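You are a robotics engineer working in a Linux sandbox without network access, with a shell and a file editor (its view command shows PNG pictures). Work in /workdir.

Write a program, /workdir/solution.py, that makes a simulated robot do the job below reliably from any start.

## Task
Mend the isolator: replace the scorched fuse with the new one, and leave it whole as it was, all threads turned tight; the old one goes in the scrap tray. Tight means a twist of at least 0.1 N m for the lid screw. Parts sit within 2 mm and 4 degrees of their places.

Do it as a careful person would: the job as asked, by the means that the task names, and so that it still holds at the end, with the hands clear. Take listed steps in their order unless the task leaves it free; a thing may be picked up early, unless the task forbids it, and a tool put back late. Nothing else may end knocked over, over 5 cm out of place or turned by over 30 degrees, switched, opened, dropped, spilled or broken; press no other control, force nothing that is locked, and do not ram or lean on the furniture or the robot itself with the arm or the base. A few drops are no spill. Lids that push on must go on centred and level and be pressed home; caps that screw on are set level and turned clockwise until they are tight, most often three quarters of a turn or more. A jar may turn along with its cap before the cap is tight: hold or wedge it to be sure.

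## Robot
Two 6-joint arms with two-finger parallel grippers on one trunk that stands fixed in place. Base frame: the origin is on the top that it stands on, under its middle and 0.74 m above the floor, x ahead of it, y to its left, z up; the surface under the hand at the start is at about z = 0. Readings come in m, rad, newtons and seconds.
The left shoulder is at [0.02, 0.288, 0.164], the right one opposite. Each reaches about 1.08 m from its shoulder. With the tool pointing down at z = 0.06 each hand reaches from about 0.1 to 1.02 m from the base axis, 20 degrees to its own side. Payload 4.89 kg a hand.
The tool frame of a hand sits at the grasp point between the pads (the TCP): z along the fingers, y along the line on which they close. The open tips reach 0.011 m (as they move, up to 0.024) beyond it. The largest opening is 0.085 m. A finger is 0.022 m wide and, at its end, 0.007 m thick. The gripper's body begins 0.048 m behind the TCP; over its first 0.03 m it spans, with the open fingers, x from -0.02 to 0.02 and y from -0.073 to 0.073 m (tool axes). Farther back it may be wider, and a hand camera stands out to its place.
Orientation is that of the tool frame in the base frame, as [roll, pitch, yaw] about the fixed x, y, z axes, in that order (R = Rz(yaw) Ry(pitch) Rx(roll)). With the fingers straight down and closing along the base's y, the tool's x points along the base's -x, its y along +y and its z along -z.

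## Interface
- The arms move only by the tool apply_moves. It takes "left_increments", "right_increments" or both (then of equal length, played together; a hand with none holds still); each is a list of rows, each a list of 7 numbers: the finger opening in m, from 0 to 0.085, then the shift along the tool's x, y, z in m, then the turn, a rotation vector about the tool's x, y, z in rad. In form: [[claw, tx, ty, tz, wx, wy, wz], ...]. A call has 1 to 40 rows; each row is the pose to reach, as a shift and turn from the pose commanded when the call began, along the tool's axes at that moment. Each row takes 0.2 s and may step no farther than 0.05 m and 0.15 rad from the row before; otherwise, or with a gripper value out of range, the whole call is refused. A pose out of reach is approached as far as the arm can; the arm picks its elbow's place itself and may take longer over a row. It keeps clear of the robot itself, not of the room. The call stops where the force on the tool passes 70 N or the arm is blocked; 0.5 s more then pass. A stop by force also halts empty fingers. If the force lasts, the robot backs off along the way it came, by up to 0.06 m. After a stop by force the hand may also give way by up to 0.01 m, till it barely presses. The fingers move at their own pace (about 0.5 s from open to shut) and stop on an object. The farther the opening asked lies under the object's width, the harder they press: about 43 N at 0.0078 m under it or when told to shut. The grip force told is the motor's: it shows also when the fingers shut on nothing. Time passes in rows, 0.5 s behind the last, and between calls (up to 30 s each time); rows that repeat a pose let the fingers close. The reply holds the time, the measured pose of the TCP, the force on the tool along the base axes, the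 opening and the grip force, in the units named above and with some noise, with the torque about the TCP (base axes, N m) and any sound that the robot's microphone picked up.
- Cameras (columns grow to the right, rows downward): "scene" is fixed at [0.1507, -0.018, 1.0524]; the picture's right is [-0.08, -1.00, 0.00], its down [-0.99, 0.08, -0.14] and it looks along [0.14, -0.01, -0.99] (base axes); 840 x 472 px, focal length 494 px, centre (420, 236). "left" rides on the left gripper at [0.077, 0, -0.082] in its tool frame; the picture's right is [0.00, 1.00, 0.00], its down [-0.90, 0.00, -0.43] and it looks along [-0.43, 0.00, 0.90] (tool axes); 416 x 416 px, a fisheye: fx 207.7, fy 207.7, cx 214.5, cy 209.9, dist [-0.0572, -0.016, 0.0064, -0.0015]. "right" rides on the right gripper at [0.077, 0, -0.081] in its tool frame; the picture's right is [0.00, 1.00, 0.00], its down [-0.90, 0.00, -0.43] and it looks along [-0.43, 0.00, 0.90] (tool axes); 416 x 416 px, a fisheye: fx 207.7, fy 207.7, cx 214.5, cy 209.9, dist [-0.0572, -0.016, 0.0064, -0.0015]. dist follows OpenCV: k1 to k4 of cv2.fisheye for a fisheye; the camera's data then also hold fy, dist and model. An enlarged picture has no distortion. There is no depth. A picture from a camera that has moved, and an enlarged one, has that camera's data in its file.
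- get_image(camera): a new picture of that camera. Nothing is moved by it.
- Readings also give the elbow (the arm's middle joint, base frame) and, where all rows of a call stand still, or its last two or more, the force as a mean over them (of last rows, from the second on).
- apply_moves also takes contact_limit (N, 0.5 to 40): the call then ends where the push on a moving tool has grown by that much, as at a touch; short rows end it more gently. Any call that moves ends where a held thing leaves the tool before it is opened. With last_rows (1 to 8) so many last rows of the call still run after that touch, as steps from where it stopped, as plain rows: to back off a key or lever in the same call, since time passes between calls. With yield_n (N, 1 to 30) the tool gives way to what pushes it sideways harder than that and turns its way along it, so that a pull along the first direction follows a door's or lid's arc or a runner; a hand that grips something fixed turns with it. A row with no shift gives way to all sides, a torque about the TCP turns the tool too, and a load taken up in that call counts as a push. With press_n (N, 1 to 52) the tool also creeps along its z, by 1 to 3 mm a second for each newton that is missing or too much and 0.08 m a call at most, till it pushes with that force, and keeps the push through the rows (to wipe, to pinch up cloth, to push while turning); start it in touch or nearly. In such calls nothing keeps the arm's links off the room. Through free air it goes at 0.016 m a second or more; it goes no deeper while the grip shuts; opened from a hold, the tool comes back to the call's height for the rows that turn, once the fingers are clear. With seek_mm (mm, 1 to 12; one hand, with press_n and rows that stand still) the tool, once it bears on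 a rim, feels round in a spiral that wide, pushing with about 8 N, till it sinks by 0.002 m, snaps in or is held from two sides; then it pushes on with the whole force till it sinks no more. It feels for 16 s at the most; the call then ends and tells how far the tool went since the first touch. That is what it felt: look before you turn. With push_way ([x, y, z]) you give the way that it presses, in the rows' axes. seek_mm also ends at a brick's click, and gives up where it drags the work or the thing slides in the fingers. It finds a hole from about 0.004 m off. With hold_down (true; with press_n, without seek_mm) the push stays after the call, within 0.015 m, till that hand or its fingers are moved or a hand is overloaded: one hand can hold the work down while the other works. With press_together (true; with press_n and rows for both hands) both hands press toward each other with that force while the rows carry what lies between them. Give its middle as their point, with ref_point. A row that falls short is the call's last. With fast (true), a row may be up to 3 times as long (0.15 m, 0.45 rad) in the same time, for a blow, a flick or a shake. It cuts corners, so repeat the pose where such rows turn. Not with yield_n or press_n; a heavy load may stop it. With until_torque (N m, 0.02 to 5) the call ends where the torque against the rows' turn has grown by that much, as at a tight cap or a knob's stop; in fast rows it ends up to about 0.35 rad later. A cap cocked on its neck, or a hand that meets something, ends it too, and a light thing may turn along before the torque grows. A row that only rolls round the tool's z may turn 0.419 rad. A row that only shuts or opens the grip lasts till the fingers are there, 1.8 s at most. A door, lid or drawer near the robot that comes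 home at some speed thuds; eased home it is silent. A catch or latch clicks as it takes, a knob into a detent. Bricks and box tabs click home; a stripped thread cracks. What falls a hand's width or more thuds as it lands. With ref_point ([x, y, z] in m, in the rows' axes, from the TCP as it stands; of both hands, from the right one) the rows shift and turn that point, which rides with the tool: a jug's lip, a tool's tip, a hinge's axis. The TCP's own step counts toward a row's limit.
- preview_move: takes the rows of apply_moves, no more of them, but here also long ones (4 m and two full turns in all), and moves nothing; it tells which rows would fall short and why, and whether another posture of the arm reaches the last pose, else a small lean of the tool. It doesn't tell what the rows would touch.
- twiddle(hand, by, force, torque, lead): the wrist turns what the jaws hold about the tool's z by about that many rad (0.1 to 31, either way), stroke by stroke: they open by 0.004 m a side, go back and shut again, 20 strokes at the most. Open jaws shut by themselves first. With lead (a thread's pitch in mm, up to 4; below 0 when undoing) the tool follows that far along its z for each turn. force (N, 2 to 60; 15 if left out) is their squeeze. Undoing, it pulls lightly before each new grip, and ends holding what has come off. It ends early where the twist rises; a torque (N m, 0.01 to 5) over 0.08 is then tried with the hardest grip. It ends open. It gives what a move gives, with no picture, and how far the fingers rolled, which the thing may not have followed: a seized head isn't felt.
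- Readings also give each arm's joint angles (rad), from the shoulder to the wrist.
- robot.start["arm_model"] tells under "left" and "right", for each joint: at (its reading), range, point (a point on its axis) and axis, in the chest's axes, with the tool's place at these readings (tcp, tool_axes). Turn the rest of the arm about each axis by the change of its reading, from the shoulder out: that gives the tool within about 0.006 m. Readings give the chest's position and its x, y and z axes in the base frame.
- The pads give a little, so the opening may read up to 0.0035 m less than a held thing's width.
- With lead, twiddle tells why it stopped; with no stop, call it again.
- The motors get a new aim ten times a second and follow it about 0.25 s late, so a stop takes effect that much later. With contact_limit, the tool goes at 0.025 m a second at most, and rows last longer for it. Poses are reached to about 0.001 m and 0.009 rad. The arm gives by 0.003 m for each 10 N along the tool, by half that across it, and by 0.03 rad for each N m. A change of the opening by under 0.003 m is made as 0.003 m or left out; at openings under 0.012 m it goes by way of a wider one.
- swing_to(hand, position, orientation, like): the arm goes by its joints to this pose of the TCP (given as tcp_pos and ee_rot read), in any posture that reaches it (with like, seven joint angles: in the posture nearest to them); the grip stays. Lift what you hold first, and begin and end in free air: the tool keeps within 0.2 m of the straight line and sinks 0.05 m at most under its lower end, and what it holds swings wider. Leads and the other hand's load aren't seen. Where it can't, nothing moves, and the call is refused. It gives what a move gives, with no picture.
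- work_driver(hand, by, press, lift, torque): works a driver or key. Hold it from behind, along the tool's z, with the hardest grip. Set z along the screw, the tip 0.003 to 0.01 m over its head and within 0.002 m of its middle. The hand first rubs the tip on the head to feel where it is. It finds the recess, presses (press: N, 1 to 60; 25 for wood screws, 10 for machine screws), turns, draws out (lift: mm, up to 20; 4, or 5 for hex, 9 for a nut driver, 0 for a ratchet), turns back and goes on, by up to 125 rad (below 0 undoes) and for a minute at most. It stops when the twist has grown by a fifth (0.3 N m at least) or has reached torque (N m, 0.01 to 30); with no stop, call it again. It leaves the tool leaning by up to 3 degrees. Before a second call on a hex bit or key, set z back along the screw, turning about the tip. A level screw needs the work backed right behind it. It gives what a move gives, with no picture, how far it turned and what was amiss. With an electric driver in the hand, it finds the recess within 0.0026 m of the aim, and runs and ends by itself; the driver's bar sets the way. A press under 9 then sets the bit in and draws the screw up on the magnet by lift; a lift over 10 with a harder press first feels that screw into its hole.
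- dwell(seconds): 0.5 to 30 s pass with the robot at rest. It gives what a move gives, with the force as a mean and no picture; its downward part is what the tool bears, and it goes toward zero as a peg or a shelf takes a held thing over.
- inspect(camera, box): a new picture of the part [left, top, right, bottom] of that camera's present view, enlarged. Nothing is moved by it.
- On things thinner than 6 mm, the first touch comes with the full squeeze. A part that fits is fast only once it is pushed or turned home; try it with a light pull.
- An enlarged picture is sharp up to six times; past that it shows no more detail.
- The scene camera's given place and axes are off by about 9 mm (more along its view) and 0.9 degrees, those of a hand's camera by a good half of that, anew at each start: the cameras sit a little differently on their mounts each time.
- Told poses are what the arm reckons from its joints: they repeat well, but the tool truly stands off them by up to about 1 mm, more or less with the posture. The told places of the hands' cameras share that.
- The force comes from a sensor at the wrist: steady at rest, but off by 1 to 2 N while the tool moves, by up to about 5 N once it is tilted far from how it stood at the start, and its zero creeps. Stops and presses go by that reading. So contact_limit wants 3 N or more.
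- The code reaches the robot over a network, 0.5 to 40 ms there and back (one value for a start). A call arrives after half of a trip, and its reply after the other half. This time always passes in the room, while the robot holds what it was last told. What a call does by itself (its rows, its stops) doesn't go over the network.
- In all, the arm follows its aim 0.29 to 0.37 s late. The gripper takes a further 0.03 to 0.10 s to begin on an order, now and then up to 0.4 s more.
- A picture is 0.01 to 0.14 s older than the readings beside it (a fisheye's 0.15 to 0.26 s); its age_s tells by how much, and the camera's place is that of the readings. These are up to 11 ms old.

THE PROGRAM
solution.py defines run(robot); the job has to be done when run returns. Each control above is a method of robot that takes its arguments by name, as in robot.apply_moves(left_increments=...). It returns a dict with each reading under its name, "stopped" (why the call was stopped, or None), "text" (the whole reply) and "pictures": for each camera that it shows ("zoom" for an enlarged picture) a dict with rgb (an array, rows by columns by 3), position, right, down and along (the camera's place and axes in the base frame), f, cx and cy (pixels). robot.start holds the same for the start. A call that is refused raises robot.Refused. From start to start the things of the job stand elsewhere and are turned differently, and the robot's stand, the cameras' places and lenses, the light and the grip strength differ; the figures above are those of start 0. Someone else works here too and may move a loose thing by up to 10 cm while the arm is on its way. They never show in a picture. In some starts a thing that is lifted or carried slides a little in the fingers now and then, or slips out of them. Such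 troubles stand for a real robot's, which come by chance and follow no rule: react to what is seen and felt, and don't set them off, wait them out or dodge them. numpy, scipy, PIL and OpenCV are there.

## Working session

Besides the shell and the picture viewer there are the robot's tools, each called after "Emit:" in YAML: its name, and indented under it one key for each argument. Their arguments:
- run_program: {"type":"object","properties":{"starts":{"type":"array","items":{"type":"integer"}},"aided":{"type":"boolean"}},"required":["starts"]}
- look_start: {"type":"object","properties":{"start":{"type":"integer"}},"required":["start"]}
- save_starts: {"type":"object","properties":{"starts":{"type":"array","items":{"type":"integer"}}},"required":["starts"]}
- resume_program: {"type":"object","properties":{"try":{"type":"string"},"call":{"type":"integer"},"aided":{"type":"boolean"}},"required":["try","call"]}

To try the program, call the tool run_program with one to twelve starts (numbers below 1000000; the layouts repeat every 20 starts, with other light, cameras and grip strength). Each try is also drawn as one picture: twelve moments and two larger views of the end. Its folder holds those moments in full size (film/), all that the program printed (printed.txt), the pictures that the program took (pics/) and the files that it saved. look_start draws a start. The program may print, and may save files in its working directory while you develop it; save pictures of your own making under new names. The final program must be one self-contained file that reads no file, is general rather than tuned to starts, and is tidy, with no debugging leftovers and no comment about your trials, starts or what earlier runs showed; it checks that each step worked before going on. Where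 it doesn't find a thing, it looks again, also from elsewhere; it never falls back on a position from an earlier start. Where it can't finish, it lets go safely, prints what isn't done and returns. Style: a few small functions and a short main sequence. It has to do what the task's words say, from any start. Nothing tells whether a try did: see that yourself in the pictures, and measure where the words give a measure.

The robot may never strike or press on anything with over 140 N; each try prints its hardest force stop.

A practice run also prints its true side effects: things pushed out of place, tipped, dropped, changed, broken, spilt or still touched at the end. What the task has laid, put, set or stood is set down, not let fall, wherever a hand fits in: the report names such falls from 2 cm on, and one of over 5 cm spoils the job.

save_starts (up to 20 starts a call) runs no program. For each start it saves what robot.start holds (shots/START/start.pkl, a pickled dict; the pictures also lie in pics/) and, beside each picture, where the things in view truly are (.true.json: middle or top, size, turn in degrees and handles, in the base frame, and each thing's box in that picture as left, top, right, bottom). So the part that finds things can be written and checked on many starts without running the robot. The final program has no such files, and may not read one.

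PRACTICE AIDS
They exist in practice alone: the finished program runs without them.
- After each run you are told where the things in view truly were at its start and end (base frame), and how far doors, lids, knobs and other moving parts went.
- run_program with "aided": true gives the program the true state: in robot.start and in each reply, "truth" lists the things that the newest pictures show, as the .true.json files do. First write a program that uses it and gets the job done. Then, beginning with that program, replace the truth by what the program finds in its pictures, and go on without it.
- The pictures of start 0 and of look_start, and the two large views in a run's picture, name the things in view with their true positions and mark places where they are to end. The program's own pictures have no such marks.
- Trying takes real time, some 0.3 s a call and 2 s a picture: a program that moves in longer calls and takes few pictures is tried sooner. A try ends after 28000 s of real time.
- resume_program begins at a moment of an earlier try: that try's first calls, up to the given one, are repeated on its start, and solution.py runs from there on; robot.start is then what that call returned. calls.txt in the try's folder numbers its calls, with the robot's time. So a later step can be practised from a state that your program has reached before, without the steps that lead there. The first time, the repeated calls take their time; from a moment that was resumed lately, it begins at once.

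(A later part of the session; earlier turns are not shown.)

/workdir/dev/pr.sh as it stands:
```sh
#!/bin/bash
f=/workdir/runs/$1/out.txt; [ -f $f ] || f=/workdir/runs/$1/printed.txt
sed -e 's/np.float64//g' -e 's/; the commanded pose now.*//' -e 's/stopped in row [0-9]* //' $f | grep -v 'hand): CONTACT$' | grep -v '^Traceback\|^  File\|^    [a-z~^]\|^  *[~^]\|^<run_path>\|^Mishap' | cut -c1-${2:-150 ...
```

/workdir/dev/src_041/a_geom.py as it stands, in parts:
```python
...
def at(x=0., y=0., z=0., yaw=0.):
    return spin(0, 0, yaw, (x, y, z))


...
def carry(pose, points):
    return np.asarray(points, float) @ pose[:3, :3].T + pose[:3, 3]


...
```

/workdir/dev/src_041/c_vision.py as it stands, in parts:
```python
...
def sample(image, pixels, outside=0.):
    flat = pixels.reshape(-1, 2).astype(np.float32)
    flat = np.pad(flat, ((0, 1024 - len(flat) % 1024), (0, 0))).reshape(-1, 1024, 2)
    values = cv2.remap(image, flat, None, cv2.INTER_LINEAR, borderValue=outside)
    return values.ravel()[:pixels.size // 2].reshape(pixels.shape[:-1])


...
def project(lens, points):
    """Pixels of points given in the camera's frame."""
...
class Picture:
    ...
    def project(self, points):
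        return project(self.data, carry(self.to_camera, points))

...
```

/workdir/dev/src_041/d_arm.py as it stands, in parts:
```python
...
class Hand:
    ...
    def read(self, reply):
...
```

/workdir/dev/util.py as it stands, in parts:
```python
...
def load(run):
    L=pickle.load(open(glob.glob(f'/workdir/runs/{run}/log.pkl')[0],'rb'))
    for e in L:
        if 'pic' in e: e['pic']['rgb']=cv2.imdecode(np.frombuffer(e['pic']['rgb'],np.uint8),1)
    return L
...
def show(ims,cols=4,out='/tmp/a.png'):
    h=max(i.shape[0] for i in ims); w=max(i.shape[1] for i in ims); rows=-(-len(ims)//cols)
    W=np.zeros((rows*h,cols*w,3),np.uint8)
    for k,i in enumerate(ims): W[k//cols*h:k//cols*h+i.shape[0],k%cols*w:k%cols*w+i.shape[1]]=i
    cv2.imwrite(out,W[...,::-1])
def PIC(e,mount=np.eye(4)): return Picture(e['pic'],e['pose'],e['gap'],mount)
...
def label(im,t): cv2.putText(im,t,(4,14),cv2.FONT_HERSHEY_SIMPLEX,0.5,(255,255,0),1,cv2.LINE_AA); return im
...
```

Emit:
run_program:
  starts: [0,4,5,11,12,17]
  aided: true

```text
start 0: the program ran to its end; ended at 358 s after 308 calls; force stops 0; side effects: wj lid is still touched; picture: runs/042_start0/film.png
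truly, at the start (base frame, m): isolator middle [0.219, -0.066, 0.026], turned -84.0 degrees; isolator lid middle [0.225, -0.065, 0.059], turned -84.0 degrees; new fuse middle [0.46, -0.15, 0.011], turned -80.0 degrees; lid screw middle [0.216, 0.023, 0.049], turned -84.0 degrees; lid screw middle [0.235, -0.152, 0.049], turned -84.0 degrees; orange service plug middle [0.231, -0.113, 0.057], turned -84.0 degrees; scrap top [0.37, 0.185, 0.004], turned -88.0 degrees; electric cross screwdriver middle [0.434, -0.406, 0.159], turned -72.0 degrees; way bar (green end pushed in: it drives in; red: o middle [0.429, -0.407, 0.108], slid to 0.005 (shut -0.005, open 0.005); leaflet middle [0.692, -0.159, 0.133], turned -90.0 degrees; electric cross screwdriver shaft middle [0.435, -0.406, 0.055], turned to -0.0 degrees (shut 0.0, open 360.0); tool block middle [0.435, -0.405, 0.035], turned -72.0 degrees; fuse rest middle [0.4, -0.255, 0.009], turned -87.0 degrees; scrap tray middle [0.37, 0.185, 0.011], turned -88.0 degrees; screw stand middle [0.315, -0.255, 0.009], turned -92.0 degrees
truly, at the end (base frame, m): isolator middle [0.219, -0.066, 0.026], turned -84.0 degrees; isolator lid middle [0.227, -0.065, 0.081], turned -84.0 degrees; new fuse middle [0.46, -0.15, 0.011], turned -80.0 degrees; lid screw middle [0.217, 0.022, 0.07], turned 145.0 degrees; lid screw middle [0.236, -0.153, 0.071], turned -174.0 degrees; orange service plug middle [0.37, -0.07, 0.027], turned -84.0 degrees; scrap top [0.37, 0.185, 0.004], turned -88.0 degrees; screw stand middle [0.315, -0.255, 0.009], turned -92.0 degrees; fuse rest middle [0.4, -0.255, 0.009], turned -87.0 degrees; scrap tray middle [0.37, 0.185, 0.011], turned -88.0 degrees; electric cross screwdriver shaft middle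 [0.434, -0.406, 0.055], turned to 5683.5 degrees (shut 0.0, open 360.0); tool block middle [0.434, -0.406, 0.035], turned -72.0 degrees; electric cross screwdriver middle [0.435, -0.409, 0.159], turned -71.0 degrees
truly, parts that move: way bar (green end pushed in: it drives in; red: o slides from -5 (shut) to 5 (open) mm: 5 at the start, -5 to 5 on the way, -5 at the end; electric cross screwdriver shaft turns from 0 (shut) to 360 (open) degrees: -0 at the start, -0 to 5683.5 on the way, 5683.5 at the end
['== end 308'] [] == end 308

start 4: the program ran to its end; ended at 284 s after 185 calls; force stops 0; side effects: wj lid is still touched; picture: runs/042_start4/film.png
truly, at the start (base frame, m): isolator middle [0.17, -0.165, 0.026], turned -103.0 degrees; isolator lid middle [0.176, -0.167, 0.059], turned -103.0 degrees; new fuse middle [0.372, -0.278, 0.011], turned -36.0 degrees; lid screw middle [0.157, -0.253, 0.049], turned -103.0 degrees; orange service plug middle [0.165, -0.214, 0.057], turned -103.0 degrees; scrap top [0.32, 0.085, 0.004], turned -88.0 degrees; leaflet middle [0.615, -0.08, 0.133], turned -93.0 degrees; electric cross screwdriver middle [0.205, -0.509, 0.159], turned -89.0 degrees; way bar (green end pushed in: it drives in; red: o middle [0.2, -0.509, 0.108], slid to 0.005 (shut -0.005, open 0.005); fuse rest middle [0.35, -0.355, 0.009], turned -87.0 degrees; electric cross screwdriver shaft middle [0.205, -0.509, 0.055], turned to -0.0 degrees (shut 0.0, open 360.0); tool block middle [0.206, -0.509, 0.035], turned -89.0 degrees; screw stand middle [0.265, -0.355, 0.009], turned -92.0 degrees; scrap tray middle [0.32, 0.085, 0.011], turned -88.0 degrees
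truly, at the end (base frame, m): isolator middle [0.17, -0.165, 0.026], turned -103.0 degrees; isolator lid middle [0.177, -0.168, 0.063], turned -103.0 degrees; new fuse middle [0.372, -0.278, 0.011], turned -36.0 degrees; lid screw middle [0.195, -0.081, 0.053], turned 8.0 degrees; lid screw middle [0.156, -0.253, 0.053], turned 54.0 degrees; orange service plug middle [0.31, -0.19, 0.027], turned -103.0 degrees; scrap top [0.32, 0.085, 0.004], turned -88.0 degrees; screw stand middle [0.265, -0.355, 0.009], turned -92.0 degrees; fuse rest middle [0.35, -0.355, 0.009], turned -87.0 degrees; scrap tray middle [0.32, 0.085, 0.011], turned -88.0 degrees; tool block middle [0.206, -0.51, 0.035], turned -89.0 degrees; electric cross screwdriver middle [0.204, -0.51, 0.159], turned -90.0 degrees; leaflet middle [0.615, -0.08, 0.133], turned -93.0 degrees
truly, parts that move: way bar (green end pushed in: it drives in; red: o slides from -5 (shut) to 5 (open) mm: 5 at the start, -5 to 5 on the way, -5 at the end; electric cross screwdriver shaft turns from 0 (shut) to 360 (open) degrees: -0 at the start, -0 to 5401.1 on the way, 5401.1 at the end
['== end 185'] ['caught'] == end 185

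start 5: the program ran to its end; ended at 340 s after 306 calls; force stops 0; side effects: wj lid is still touched; picture: runs/042_start5/film.png
truly, at the start (base frame, m): isolator middle [0.353, -0.095, 0.026], turned -56.0 degrees; isolator lid middle [0.358, -0.092, 0.059], turned -56.0 degrees; new fuse middle [0.155, -0.167, 0.011], turned -105.0 degrees; lid screw middle [0.309, -0.019, 0.049], turned -56.0 degrees; lid screw middle [0.407, -0.165, 0.049], turned -56.0 degrees; orange service plug middle [0.385, -0.131, 0.057], turned -56.0 degrees; scrap top [0.32, 0.135, 0.004], turned -88.0 degrees; electric cross screwdriver middle [0.325, -0.479, 0.159], turned -93.0 degrees; leaflet middle [0.624, -0.009, 0.133], turned -96.0 degrees; way bar (green end pushed in: it drives in; red: o middle [0.321, -0.479, 0.108], slid to 0.005 (shut -0.005, open 0.005); electric cross screwdriver shaft middle [0.326, -0.479, 0.055], turned to -0.0 degrees (shut 0.0, open 360.0); fuse rest middle [0.35, -0.305, 0.009], turned -87.0 degrees; tool block middle [0.326, -0.479, 0.035], turned -93.0 degrees; return tags bin middle [0.695, 0.41, 0.04], turned -88.0 degrees; scrap tray middle [0.32, 0.135, 0.011], turned -88.0 degrees; screw stand middle [0.265, -0.305, 0.009], turned -92.0 degrees
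truly, at the end (base frame, m): isolator middle [0.352, -0.095, 0.026], turned -56.0 degrees; yellow fuse guard middle [0.341, -0.067, 0.037], turned -56.0 degrees; isolator lid middle [0.359, -0.09, 0.081], turned -56.0 degrees; new fuse middle [0.155, -0.167, 0.011], turned -105.0 degrees; lid screw middle [0.308, -0.018, 0.071], turned -159.0 degrees; lid screw middle [0.408, -0.162, 0.071], turned 147.0 degrees; orange service plug middle [0.25, -0.17, 0.027], turned -56.0 degrees; scrap top [0.32, 0.135, 0.004], turned -88.0 degrees; scrap tray middle [0.32, 0.135, 0.011], turned -88.0 degrees; fuse rest middle [0.35, -0.305, 0.009], turned -87.0 degrees; screw stand middle [0.265, -0.305, 0.009], turned -92.0 degrees; leaflet middle [0.624, -0.009, 0.133], turned -96.0 degrees; tool block middle [0.326, -0.479, 0.035], turned -93.0 degrees
truly, parts that move: way bar (green end pushed in: it drives in; red: o slides from -5 (shut) to 5 (open) mm: 5 at the start, -5 to 5 on the way, -5 at the end; electric cross screwdriver shaft turns from 0 (shut) to 360 (open) degrees: -0 at the start, -0 to 5558 on the way, 5558 at the end
['== end 306'] [] == end 306

start 11: the program ran to its end; ended at 261 s after 176 calls; force stops 0; side effects: wj lid is still touched; picture: runs/042_start11/film.png
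truly, at the start (base frame, m): isolator middle [0.238, -0.105, 0.026], turned -59.0 degrees; isolator lid middle [0.244, -0.101, 0.059], turned -59.0 degrees; new fuse middle [0.448, -0.35, 0.011], turned 66.0 degrees; lid screw middle [0.199, -0.026, 0.049], turned -59.0 degrees; lid screw middle [0.289, -0.177, 0.049], turned -59.0 degrees; orange service plug middle [0.268, -0.143, 0.057], turned -59.0 degrees; scrap top [0.32, 0.135, 0.004], turned -88.0 degrees; electric cross screwdriver middle [0.27, -0.484, 0.159], turned -91.0 degrees; way bar (green end pushed in: it drives in; red: o middle [0.266, -0.484, 0.108], slid to 0.005 (shut -0.005, open 0.005); electric cross screwdriver shaft middle [0.271, -0.485, 0.055], turned to -0.0 degrees (shut 0.0, open 360.0); tool block middle [0.271, -0.485, 0.035], turned -91.0 degrees; fuse rest middle [0.35, -0.305, 0.009], turned -87.0 degrees; leaflet middle [0.629, -0.151, 0.133], turned -99.0 degrees; screw stand middle [0.265, -0.305, 0.009], turned -92.0 degrees; scrap tray middle [0.32, 0.135, 0.011], turned -88.0 degrees; return tags bin middle [0.695, 0.41, 0.04], turned -88.0 degrees
truly, at the end (base frame, m): isolator middle [0.238, -0.104, 0.026], turned -59.0 degrees; isolator lid middle [0.245, -0.102, 0.063], turned -60.0 degrees; new fuse middle [0.448, -0.35, 0.011], turned 66.0 degrees; lid screw middle [0.199, -0.025, 0.053], turned 66.0 degrees; lid screw middle [0.289, -0.18, 0.055], turned 26.0 degrees; orange service plug middle [0.369, -0.05, 0.027], turned -59.0 degrees; scrap top [0.32, 0.135, 0.004], turned -88.0 degrees; screw stand middle [0.265, -0.305, 0.009], turned -92.0 degrees; fuse rest middle [0.35, -0.305, 0.009], turned -87.0 degrees; scrap tray middle [0.32, 0.135,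 0.011], turned -88.0 degrees; leaflet middle [0.629, -0.151, 0.133], turned -99.0 degrees; tool block middle [0.271, -0.484, 0.035], turned -91.0 degrees; electric cross screwdriver middle [0.274, -0.484, 0.159], turned -90.0 degrees
truly, parts that move: way bar (green end pushed in: it drives in; red: o slides from -5 (shut) to 5 (open) mm: 5 at the start, -5 to 5 on the way, -5 at the end; electric cross screwdriver shaft turns from 0 (shut) to 360 (open) degrees: -0 at the start, -0 to 4665.5 on the way, 4665.5 at the end
['== end 176'] ['caught'] == end 176

start 12: the program ran to its end; ended at 362 s after 312 calls; force stops 0; side effects: wj lid is still touched; picture: runs/042_start12/film.png
truly, at the start (base frame, m): isolator middle [0.426, -0.039, 0.026], turned -110.0 degrees; isolator lid middle [0.432, -0.041, 0.059], turned -110.0 degrees; new fuse middle [0.373, -0.189, 0.011], turned 30.0 degrees; lid screw middle [0.463, 0.041, 0.049], turned -110.0 degrees; lid screw middle [0.402, -0.124, 0.049], turned -110.0 degrees; orange service plug middle [0.416, -0.086, 0.057], turned -110.0 degrees; scrap top [0.37, 0.185, 0.004], turned -88.0 degrees; leaflet middle [0.689, -0.122, 0.133], turned -90.0 degrees; fuse rest middle [0.41, -0.295, 0.009], turned -68.0 degrees; scrap tray middle [0.37, 0.185, 0.011], turned -88.0 degrees; screw stand middle [0.315, -0.255, 0.009], turned -92.0 degrees; electric cross screwdriver middle [0.244, -0.431, 0.159], turned -114.0 degrees; way bar (green end pushed in: it drives in; red: o middle [0.24, -0.429, 0.108], slid to 0.005 (shut -0.005, open 0.005); tool block middle [0.245, -0.432, 0.035], turned -114.0 degrees; return tags bin middle [0.745, 0.46, 0.04], turned -88.0 degrees
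truly, at the end (base frame, m): isolator middle [0.426, -0.039, 0.026], turned -110.0 degrees; isolator lid middle [0.432, -0.041, 0.081], turned -110.0 degrees; new fuse middle [0.373, -0.189, 0.011], turned 30.0 degrees; lid screw middle [0.462, 0.041, 0.071], turned 88.0 degrees; lid screw middle [0.402, -0.124, 0.072], turned -2.0 degrees; orange service plug middle [0.309, 0.011, 0.027], turned -110.0 degrees; scrap top [0.37, 0.185, 0.004], turned -88.0 degrees; scrap tray middle [0.37, 0.185, 0.011], turned -88.0 degrees; leaflet middle [0.689, -0.122, 0.133], turned -90.0 degrees; screw stand middle [0.315, -0.255, 0.009], turned -92.0 degrees; fuse rest middle [0.41, -0.295, 0.009], turned -68.0 degrees; electric cross screwdriver middle [0.247, -0.432, 0.159], turned -114.0 degrees; tool block middle [0.245, -0.431, 0.035], turned -114.0 degrees
truly, parts that move: way bar (green end pushed in: it drives in; red: o slides from -5 (shut) to 5 (open) mm: 5 at the start, -5 to 5 on the way, -5 at the end; electric cross screwdriver shaft turns from 0 (shut) to 360 (open) degrees: -0 at the start, -0 to 5473.4 on the way, 5473.4 at the end
['== end 312'] [] == end 312

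start 17: the program ran to its end; ended at 252 s after 160 calls; force stops 0; side effects: wj lid is still touched; picture: runs/042_start17/film.png
truly, at the start (base frame, m): isolator middle [0.176, -0.079, 0.026], turned -102.0 degrees; isolator lid middle [0.183, -0.081, 0.059], turned -102.0 degrees; new fuse middle [0.498, -0.3, 0.011], turned -158.0 degrees; lid screw middle [0.2, 0.006, 0.049], turned -102.0 degrees; lid screw middle [0.165, -0.167, 0.049], turned -102.0 degrees; orange service plug middle [0.173, -0.128, 0.057], turned -102.0 degrees; scrap top [0.407, 0.022, 0.004], turned -176.0 degrees; leaflet middle [0.665, 0.02, 0.133], turned -91.0 degrees; electric cross screwdriver middle [0.351, -0.413, 0.159], turned -91.0 degrees; way bar (green end pushed in: it drives in; red: o middle [0.347, -0.413, 0.108], slid to 0.005 (shut -0.005, open 0.005); scrap tray middle [0.407, 0.022, 0.011], turned -176.0 degrees; tool block middle [0.352, -0.413, 0.035], turned -91.0 degrees; fuse rest middle [0.4, -0.255, 0.009], turned -87.0 degrees; screw stand middle [0.315, -0.255, 0.009], turned -92.0 degrees
truly, at the end (base frame, m): isolator middle [0.176, -0.08, 0.026], turned -102.0 degrees; isolator lid middle [0.183, -0.08, 0.066], turned -102.0 degrees; new fuse middle [0.498, -0.3, 0.011], turned -158.0 degrees; lid screw middle [0.202, 0.007, 0.055], turned -19.0 degrees; lid screw middle [0.165, -0.168, 0.058], turned -143.0 degrees; orange service plug middle [0.309, -0.11, 0.027], turned -102.0 degrees; scrap top [0.407, 0.022, 0.004], turned -176.0 degrees; screw stand middle [0.315, -0.255, 0.009], turned -92.0 degrees; scrap tray middle [0.407, 0.022, 0.011], turned -176.0 degrees; fuse rest middle [0.4, -0.255, 0.009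], turned -87.0 degrees; tool block middle [0.352, -0.414, 0.035], turned -91.0 degrees; electric cross screwdriver middle [0.354, -0.415, 0.159], turned -91.0 degrees
truly, parts that move: way bar (green end pushed in: it drives in; red: o slides from -5 (shut) to 5 (open) mm: 5 at the start, -5 to 5 on the way, -5 at the end; electric cross screwdriver shaft turns from 0 (shut) to 360 (open) degrees: -0 at the start, -96.3 to 5048.2 on the way, 5048.2 at the end
['== end 160'] ['caught'] == end 160
```

```bash
cd /workdir/dev; for s in 4 11 17; do echo "# $s"; ./pr.sh 042_start$s | awk '/^trial/{p=1} p' | tail -18; done; cat > /tmp/q.py <<'E'
import re,numpy as np
for s in (0,5,12):
    t=open(f'/workdir/runs/042_start{s}/out.txt').read(); print('#',s)
    for tr in t.split('trial')[1:]:
        L=tr.split('\n'); f=lambda l:[float(x) for x in re.findall(r'-?\d+\.\d*',l.replace('float64',''))]
        st=[f(l) for l in L if 'step' in l][-1]; dn=[f(l) for l in L if 'down' in l][-1]; r=[l for l in L if 'ride' in l][0].replace('np.float64','').replace('(','').replace(')','')
        lip=[l.split()[1]+str(f(l)[:5]) for l in L if ' lip' in l]
        print(f(L[0]),'at16',st[:2],st[3:5],'at10',dn[:3],dn[3:5],r.strip(),*lip)
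E
python3 /tmp/q.py
```

```text
# 4
trial 0 [-0.  0.]
trial 1 [0.5 0. ]
!! caught
== end 185
# 11
trial 0 [0. 0.]
trial 1 [0.  0.5]
!! caught
== end 176
# 17
trial 0 [-0.  0.]
trial 1 [0.5 0. ]
!! caught
== end 160
# 0
[0.0, 0.0] at16 [-1.0, -0.5] [-1.0, -0.5] at10 [0.4, -0.1, 11.1] [0.4, -0.1] ride [-0.2, -0.2] [0, 0]
[0.5, 0.0] at16 [0.6, -0.5] [0.6, -0.5] at10 [0.4, -0.2, 11.1] [0.4, -0.2] ride [-0.2, -0.2] [0, 0] False[0.3, -0.7, 4.9, 0.3, -0.7]
[0.0, 0.5] at16 [0.3, -0.3] [0.3, -0.3] at10 [0.5, 0.7, 11.0] [0.5, 0.7] ride [-0.3, -0.3] [0, 3]
[-1.0, 0.0] at16 [-1.1, 0.7] [-1.1, 0.7] at10 [-1.4, -0.4, 11.5] [-1.4, -0.4] ride [2.5, 2.5] [8, 13]
[0.0, 1.0] at16 [-0.4, 0.4] [-0.3, 0.4] at10 [0.1, 0.9, 10.5] [0.1, 0.9] ride [-0.1, -0.1] [1, 4] False[0.3, 1.2, 4.8, 0.3, 1.5]
[-1.0, 0.0] at16 [-0.4, 0.4] [-0.4, -0.8] at10 [-0.8, -0.1, 11.2] [-0.8, 0.4] ride [1.0, 2.0] [2, 15]
[-1.5, 0.0] at16 [-1.5, -0.4] [-1.5, 0.1] at10 [-1.2, 0.5, 10.0] [-1.2, -0.4] ride [1.0, -1.0] [2, 0] False[-2.1, 0.5, 5.0, -2.0, -0.2]
[1.5, 0.0] at16 [1.6, 0.1] [1.6, 0.1] at10 [1.8, -0.3, 11.4] [1.8, -0.3] ride [2.9, 2.9] [11, 13]
[0.0, 1.5] at16 [-0.0, 1.1] [-0.0, 0.7] at10 [0.3, 2.1, 10.9] [0.3, 1.7] ride [3.3, 3.3] [4, 8]
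[2.0, 0.0] at16 [2.2, 0.8] [2.2, 0.4] at10 [1.7, -0.3, 10.3] [1.7, -0.3] ride [0.7, -0.3] [1, 0] True[1.6, 0.6, 5.1, 1.6, 0.6]
[2.0, 0.0] at16 [2.6, -0.3] [2.6, -0.3] at10 [1.5, -0.0, 10.8] [1.5, -0.0] ride [-0.6, 0.4] [0, 0]
[-0.0, -1.0] at16 [0.6, -0.9] [0.6, -0.9] at10 [0.7, -0.6, 11.2] [0.7, -0.6] ride [-0.2, -0.2] [0, 1]
[2.5, 0.0] at16 [2.8, -0.5] [2.8, -0.5] at10 [1.8, -0.4, 10.7] [1.8, -0.4] ride [0.2, -0.8] [0, 0]
[0.0, 0.0] at16 [0.0, -0.0] [0.0, -0.0] at10 [0.0, 0.3, 10.6] [0.0, 0.3] ride [0.3, -0.7] [1, 0]
[-2.5, 0.0] at16 [-2.4, 0.6] [-2.4, 0.6] at10 [-2.1, -0.1, 10.7] [-2.1, -0.1] ride [3.3, 3.3] [10, 10]
[0.0, 0.0] at16 [0.2, 0.0] [0.2, 0.0] at10 [0.1, -0.3, 10.5] [0.1, -0.3] ride [0.4, -0.6] [0, 0]
# 5
[-0.0, -0.0] at16 [0.0, 0.2] [0.0, 1.4] at10 [0.1, -0.2, 10.6] [0.1, -0.6] ride [-0.8, -0.8] [0, 0]
[0.0, 0.5] at16 [-0.0, -0.2] [0.0, 1.0] at10 [-0.2, 0.8, 10.5] [-0.2, 0.4] ride [0.2, 0.2] [0, 0] False[1.0, 1.0, 5.2, 1.0, 0.7]
[-0.5, 0.0] at16 [-0.9, 0.8] [-0.9, 0.5] at10 [-0.4, -1.4, 10.4] [-0.4, -0.2] ride [0.2, 0.2] [4, 0]
[-0.0, -1.0] at16 [-0.0, -0.8] [-0.0, -1.2] at10 [0.2, -0.7, 11.0] [0.2, -1.0] ride [0.2, 0.2] [2, 1] False[0.2, -0.7, 5.2, 0.2, -1.1]
[-1.0, 0.0] at16 [-0.8, 0.9] [-0.8, 0.5] at10 [-1.3, -0.2, 11.0] [-1.3, -0.6] ride [3.0, 3.0] [11, 13]
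[-0.0, -1.0] at16 [0.8, -2.3] [0.8, -1.4] at10 [-0.5, -0.8, 9.8] [-0.5, -1.3] ride [3.0, 0.0] [18, 3]
[1.5, 0.0] at16 [2.1, -0.8] [2.1, 0.0] at10 [1.6, 1.1, 11.1] [1.6, 0.4] ride [0.4, -0.6] [4, 0] False[1.2, 0.8, 5.5, 1.2, 0.2]
[-1.5, 0.0] at16 [-0.5, 0.1] [-0.5, -0.5] at10 [-1.4, -0.7, 10.5] [-1.4, 0.2] ride [3.7, 3.7] [11, 9]
[-0.0, -1.5] at16 [-0.1, -1.8] [-0.1, -2.3] at10 [0.8, -1.6, 11.0] [0.8, -0.8] ride [0.2, 2.2] [3, 15]
[2.0, 0.0] at16 [1.9, -0.5] [1.9, 0.1] at10 [2.9, -0.1, 10.5] [2.9, 0.5] ride [3.3, 3.3] [8, 10]
[0.0, 2.0] at16 [0.6, 2.2] [0.6, 1.3] at10 [-0.6, 1.7, 10.4] [-0.6, 2.2] ride [3.2, 0.2] [0, 4]
[0.0, 1.0] at16 [-0.6, 0.6] [-0.6, 1.5] at10 [0.7, 1.6, 10.9] [0.7, 1.1] ride [2.3, -0.7] [14, 0]
[-0.0, -2.5] at16 [0.1, -1.8] [0.1, -2.5] at10 [-0.0, -2.8, 10.5] [-0.0, -1.9] ride [3.5, 3.5] [8, 8]
[-0.0, 0.0] at16 [0.6, 0.3] [0.6, 1.2] at10 [-0.4, 0.1, 10.8] [-0.4, -0.4] ride [0.0, 2.0] [0, 15]
[-0.0, -2.5] at16 [-0.3, -3.1] [-0.3, -2.2] at10 [0.7, -2.1, 11.3] [0.7, -2.8] ride [2.5, 2.5] [10, 8]
[-0.0, 0.0] at16 [-0.1, -0.4] [-0.1, -0.1] at10 [0.5, -0.4, 10.5] [0.5, -0.0] ride [-0.5, -0.5] [0, 0]
# 12
[0.0, 0.0] at16 [-0.2, -0.0] [-0.2, -0.0] at10 [0.1, -0.2, 10.7] [0.1, -0.2] ride [0.3, 0.3] [0, 0]
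[-0.5, 0.0] at16 [-0.2, 0.7] [-0.2, 0.7] at10 [-0.9, 0.2, 10.6] [-0.9, 0.2] ride [0.4, -0.6] [0, 0] False[0.2, -0.4, 5.2, 0.2, -0.4]
[-0.5, 0.0] at16 [-0.9, -0.5] [-0.9, -0.5] at10 [-0.7, 0.1, 11.1] [-0.7, 0.1] ride [-0.1, -0.1] [0, 0]
[-1.0, 0.0] at16 [-0.7, 0.3] [-0.7, 0.3] at10 [-0.7, 0.0, 10.7] [-0.7, 0.0] ride [0.1, 0.1] [0, 0] False[-1.4, 0.3, 5.1, -1.4, 0.3]
[0.0, 1.0] at16 [0.2, 0.6] [0.2, 0.6] at10 [0.7, 0.8, 10.9] [0.7, 0.8] ride [2.9, 2.9] [10, 11]
[1.0, 0.0] at16 [1.1, 0.2] [1.1, 0.6] at10 [0.1, 0.0, 11.1] [0.1, 0.4] ride [0.1, 0.1] [1, 1]
[-1.5, 0.0] at16 [-1.2, -0.6] [-1.2, -0.2] at10 [-1.4, -0.4, 10.4] [-1.4, -0.1] ride [3.8, -0.2] [8, 0]
[-1.5, 0.0] at16 [-1.2, -0.8] [-1.2, -0.4] at10 [-0.8, 0.6, 10.2] [-0.8, -0.6] ride [0.8, -0.2] [0, 0] False[-1.9, -0.3, 5.2, -1.9, 0.1]
[-1.5, 0.0] at16 [-2.5, 0.5] [-2.5, -0.0] at10 [-1.5, 0.4, 10.1] [-1.5, -0.1] ride [0.5, 0.5] [0, 0]
[2.0, 0.0] at16 [1.6, -0.8] [1.6, 0.1] at10 [1.8, 0.1, 10.4] [1.8, -0.1] ride [3.7, 3.7] [10, 12]
[-2.0, 0.0] at16 [-1.8, -0.2] [-1.8, 0.5] at10 [-1.9, -0.1, 10.6] [-1.9, -0.9] ride [3.0, 3.0] [11, 0]
[-1.0, 0.0] at16 [-0.9, 0.5] [-0.9, -0.4] at10 [-0.8, -0.3, 10.5] [-0.8, 0.4] ride [0.6, 2.6] [0, 11]
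[-0.0, -2.5] at16 [-0.3, -1.8] [-0.3, -2.3] at10 [-0.3, -3.8, 10.7] [-0.2, -2.4] ride [3.4, 3.4] [5, 3]
[0.0, 0.0] at16 [-0.1, 0.2] [-0.1, -0.1] at10 [1.1, -0.4, 10.3] [1.1, -0.8] ride [2.9, 2.9] [15, 12]
[-2.5, 0.0] at16 [-1.8, 1.1] [-1.8, 0.3] at10 [-2.1, -1.0, 10.8] [-2.1, -0.3] ride [2.8, 2.8] [8, 9]
[-0.0, 0.0] at16 [0.1, -0.5] [0.1, 0.4] at10 [0.3, 0.2, 11.3] [0.3, -0.3] ride [0.1, 0.1] [1, 1]
```

```bash
cd /workdir/dev; for s in 4 11 17; do echo "# $s"; sed 's/np.float64//g; s/; the comm.*//' ../runs/042_start$s/out.txt | awk '/^trial/{p=1} p' | grep -v step| tail -18; done; cat > /tmp/q.py <<'E'
exec(open('util.py').read())
ims=[]
for run in ('042_start0','042_start5','042_start12'):
    L=[e for e in load(run) if e.get('kind')=='head']
    k={'042_start0':3,'042_start5':4,'042_start12':4}[run]
    for end in (1,-1):
      for w in ('home',(k,16),(k,10)):
        e=[e for e in L if e['what']==w and e['end']==end][0]
        ims.append(label(cv2.resize(e['pic']['rgb'],(250,250)),f'{w} {end}'))
for run in ('042_start4','042_start11','042_start17'):
    L=[e for e in load(run) if e.get('kind')=='head']
    for e in L[2:4]: ims.append(label(cv2.resize(e['pic']['rgb'],(250,250)),run))
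show(ims,6)
E
python3 /tmp/q.py
```

```text
# 4
trial 0 [-0.  0.]
    down [ 0.3 -0.2 10.9  0.3  0.5 10.7] [ 0.2  0.5 -1.3]
    ride [(0.2), (0.2)] [0, 0]
trial 1 [0.5 0. ]
    down [ 0.3  0.2 10.2  0.3 -0.6 10.4] [-0.2  0.3 -1.5]
    ride [(-0.3), (0.7)] [0, 1]
    lip False [0.6 0.4 4.  0.6 0.4 4. ] [-0.8 -0.1 -2.2]
   [185 t284] stopped in row 3 (right hand): CONTACT
!! caught
== end 185
# 11
trial 0 [0. 0.]
    down [ 0.1  0.3 10.4  0.1  0.3 10.4] [ 1.1 -0.8 -1.8]
    ride [(0.5), (0.5)] [0, 0]
trial 1 [0.  0.5]
    down [-0.1  0.2 10.5 -0.1  0.1 10.7] [ 0.9 -0.4 -0.7]
    ride [(0.3), (0.3)] [1, 1]
   [175 t260] stopped in row 5 (right hand): CONTACT
    lip True [ 0.5 -0.   4.2  0.5  0.2  4.4] [ 1.8 -0.4 -3.4]
   [176 t261] stopped in row 2 (right hand): CONTACT
!! caught
== end 176
# 17
trial 0 [-0.  0.]
    down [-0.1  0.2 10.  -0.1 -0.1  9.6] [-0.6 -1.4 -0.7]
    ride [(0.1), (0.1)] [0, 0]
trial 1 [0.5 0. ]
    down [ 1.3 -0.4  9.5  1.3 -0.8  9.3] [-0.2 -0.9 -1.5]
    ride [(0.5), (0.5)] [0, 0]
   [159 t251] stopped in row 5 (right hand): CONTACT
    lip True [-0.6  0.8  5.2 -0.6  0.6  6.1] [ 0.4  2.5 -0.3]
   [160 t252] stopped in row 3 (right hand): CONTACT
!! caught
== end 160
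```

View /tmp/a.png

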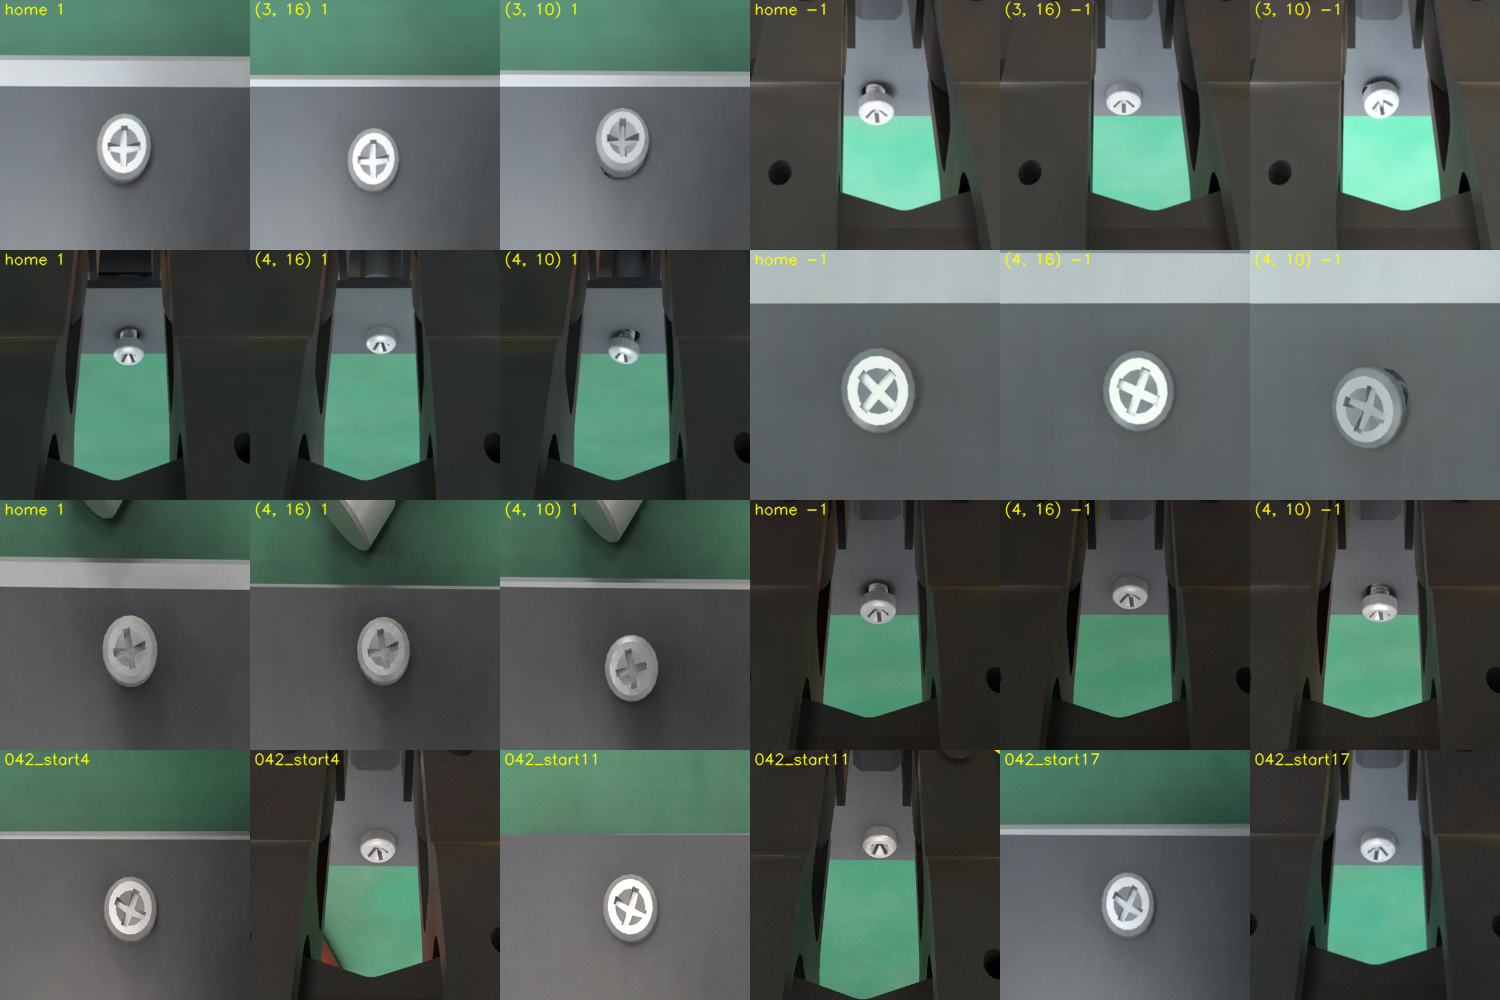

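```bash
cd /workdir/dev; cat > h1.py <<'E'
exec(open('util.py').read())
def flat(p,pose,half):
    steps=np.arange(-half,half,0.0001)
    return sample(p.rgb[...,0],p.project(carry(pose,np.stack(np.meshgrid(steps,steps,0.),-1)[:,:,0])))
rows=[]
for run in sys.argv[1:]:
    L=load(run); H=[e for e in L if e.get('kind')=='head']; R=[e['ride'] for e in L if e.get('kind')=='ride']
    for k,ride in enumerate(R):
        for j,end in enumerate((1,-1)):
            a,b=[[e for e in H if e['what']==(k,w) and e['end']==end][0] for w in(16,10)]
            pa,pb=PIC(a,a['mount']),PIC(b,b['mount'])
            t=flat(pa,a['held']@at(end*.088,0,.014),0.007)
            m=[cv2.matchTemplate(flat(pb,b['held']@at(end*.088,0,.014+r),h),t,cv2.TM_CCOEFF_NORMED).max() for r,h in((0,0.008),(0.004,0.01))]
            near=(inv(a['pose'])@a['held']@at(end*.088))[0,3]>0
            rows.append((bool(near),ride[j]>1.5,round(m[0],3),round(m[1],3),float(ride[j]),run[-2:],k))
for near in (True,False):
  for riding in (True,False):
    r=[x for x in rows if x[:2]==(near,riding)]; ok=[x for x in r if x[2]>max(x[3],0.9)]
    print('near' if near else 'far','riding' if riding else 'in',len(r),'accepted',len(ok))
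    print('   ',' '.join(f'{x[2]:.3f}/{x[3]:.3f}' for x in sorted(r,key=lambda x:(x[2]-x[3])*(-1 if riding else 1))[:16]))
    print('   m0',' '.join(f'{x[2]:.2f}' for x in sorted(r,key=lambda x:(x[2])*(-1 if riding else 1))[:16]))
E
python3 h1.py 042_start{0,4,5,11,12,17}
```

```text
near riding 18 accepted 0
    0.932/0.972 0.398/0.702 0.479/0.806 0.439/0.780 0.558/0.981 0.376/0.816 0.426/0.886 0.461/0.940 0.292/0.784 0.161/0.704 0.355/0.936 0.264/0.853 0.232/0.836 0.196/0.824 0.248/0.942 0.162/0.868
   m0 0.93 0.56 0.48 0.46 0.44 0.43 0.40 0.38 0.35 0.29 0.26 0.25 0.23 0.21 0.20 0.16
near in 36 accepted 34
    0.484/0.965 0.890/0.964 0.997/0.982 0.996/0.979 0.993/0.975 0.997/0.976 0.980/0.959 0.996/0.974 0.989/0.967 0.993/0.970 0.994/0.971 0.997/0.973 0.998/0.973 0.998/0.973 0.994/0.969 0.998/0.973
   m0 0.48 0.89 0.98 0.98 0.99 0.99 0.99 0.99 0.99 0.99 1.00 1.00 1.00 1.00 1.00 1.00
far riding 20 accepted 0
    0.870/0.326 0.818/0.384 0.431/0.408 0.465/0.747 0.336/0.732 0.314/0.727 0.503/0.949 -0.014/0.493 0.349/0.991 0.144/0.930 0.023/0.845 -0.002/0.832 -0.062/0.785 -0.188/0.753 -0.033/0.985 -0.041/0.997
   m0 0.87 0.82 0.50 0.47 0.43 0.35 0.34 0.31 0.14 0.02 -0.00 -0.01 -0.03 -0.04 -0.06 -0.19
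far in 34 accepted 33
    0.985/0.640 0.998/0.603 0.996/0.590 0.993/0.586 0.996/0.587 0.986/0.577 0.997/0.576 0.942/0.515 0.922/0.494 0.996/0.566 0.996/0.543 0.997/0.515 0.990/0.499 0.998/0.498 0.974/0.467 0.997/0.468
   m0 0.90 0.92 0.94 0.97 0.97 0.98 0.99 0.99 0.99 0.99 0.99 0.99 1.00 1.00 1.00 1.00
```

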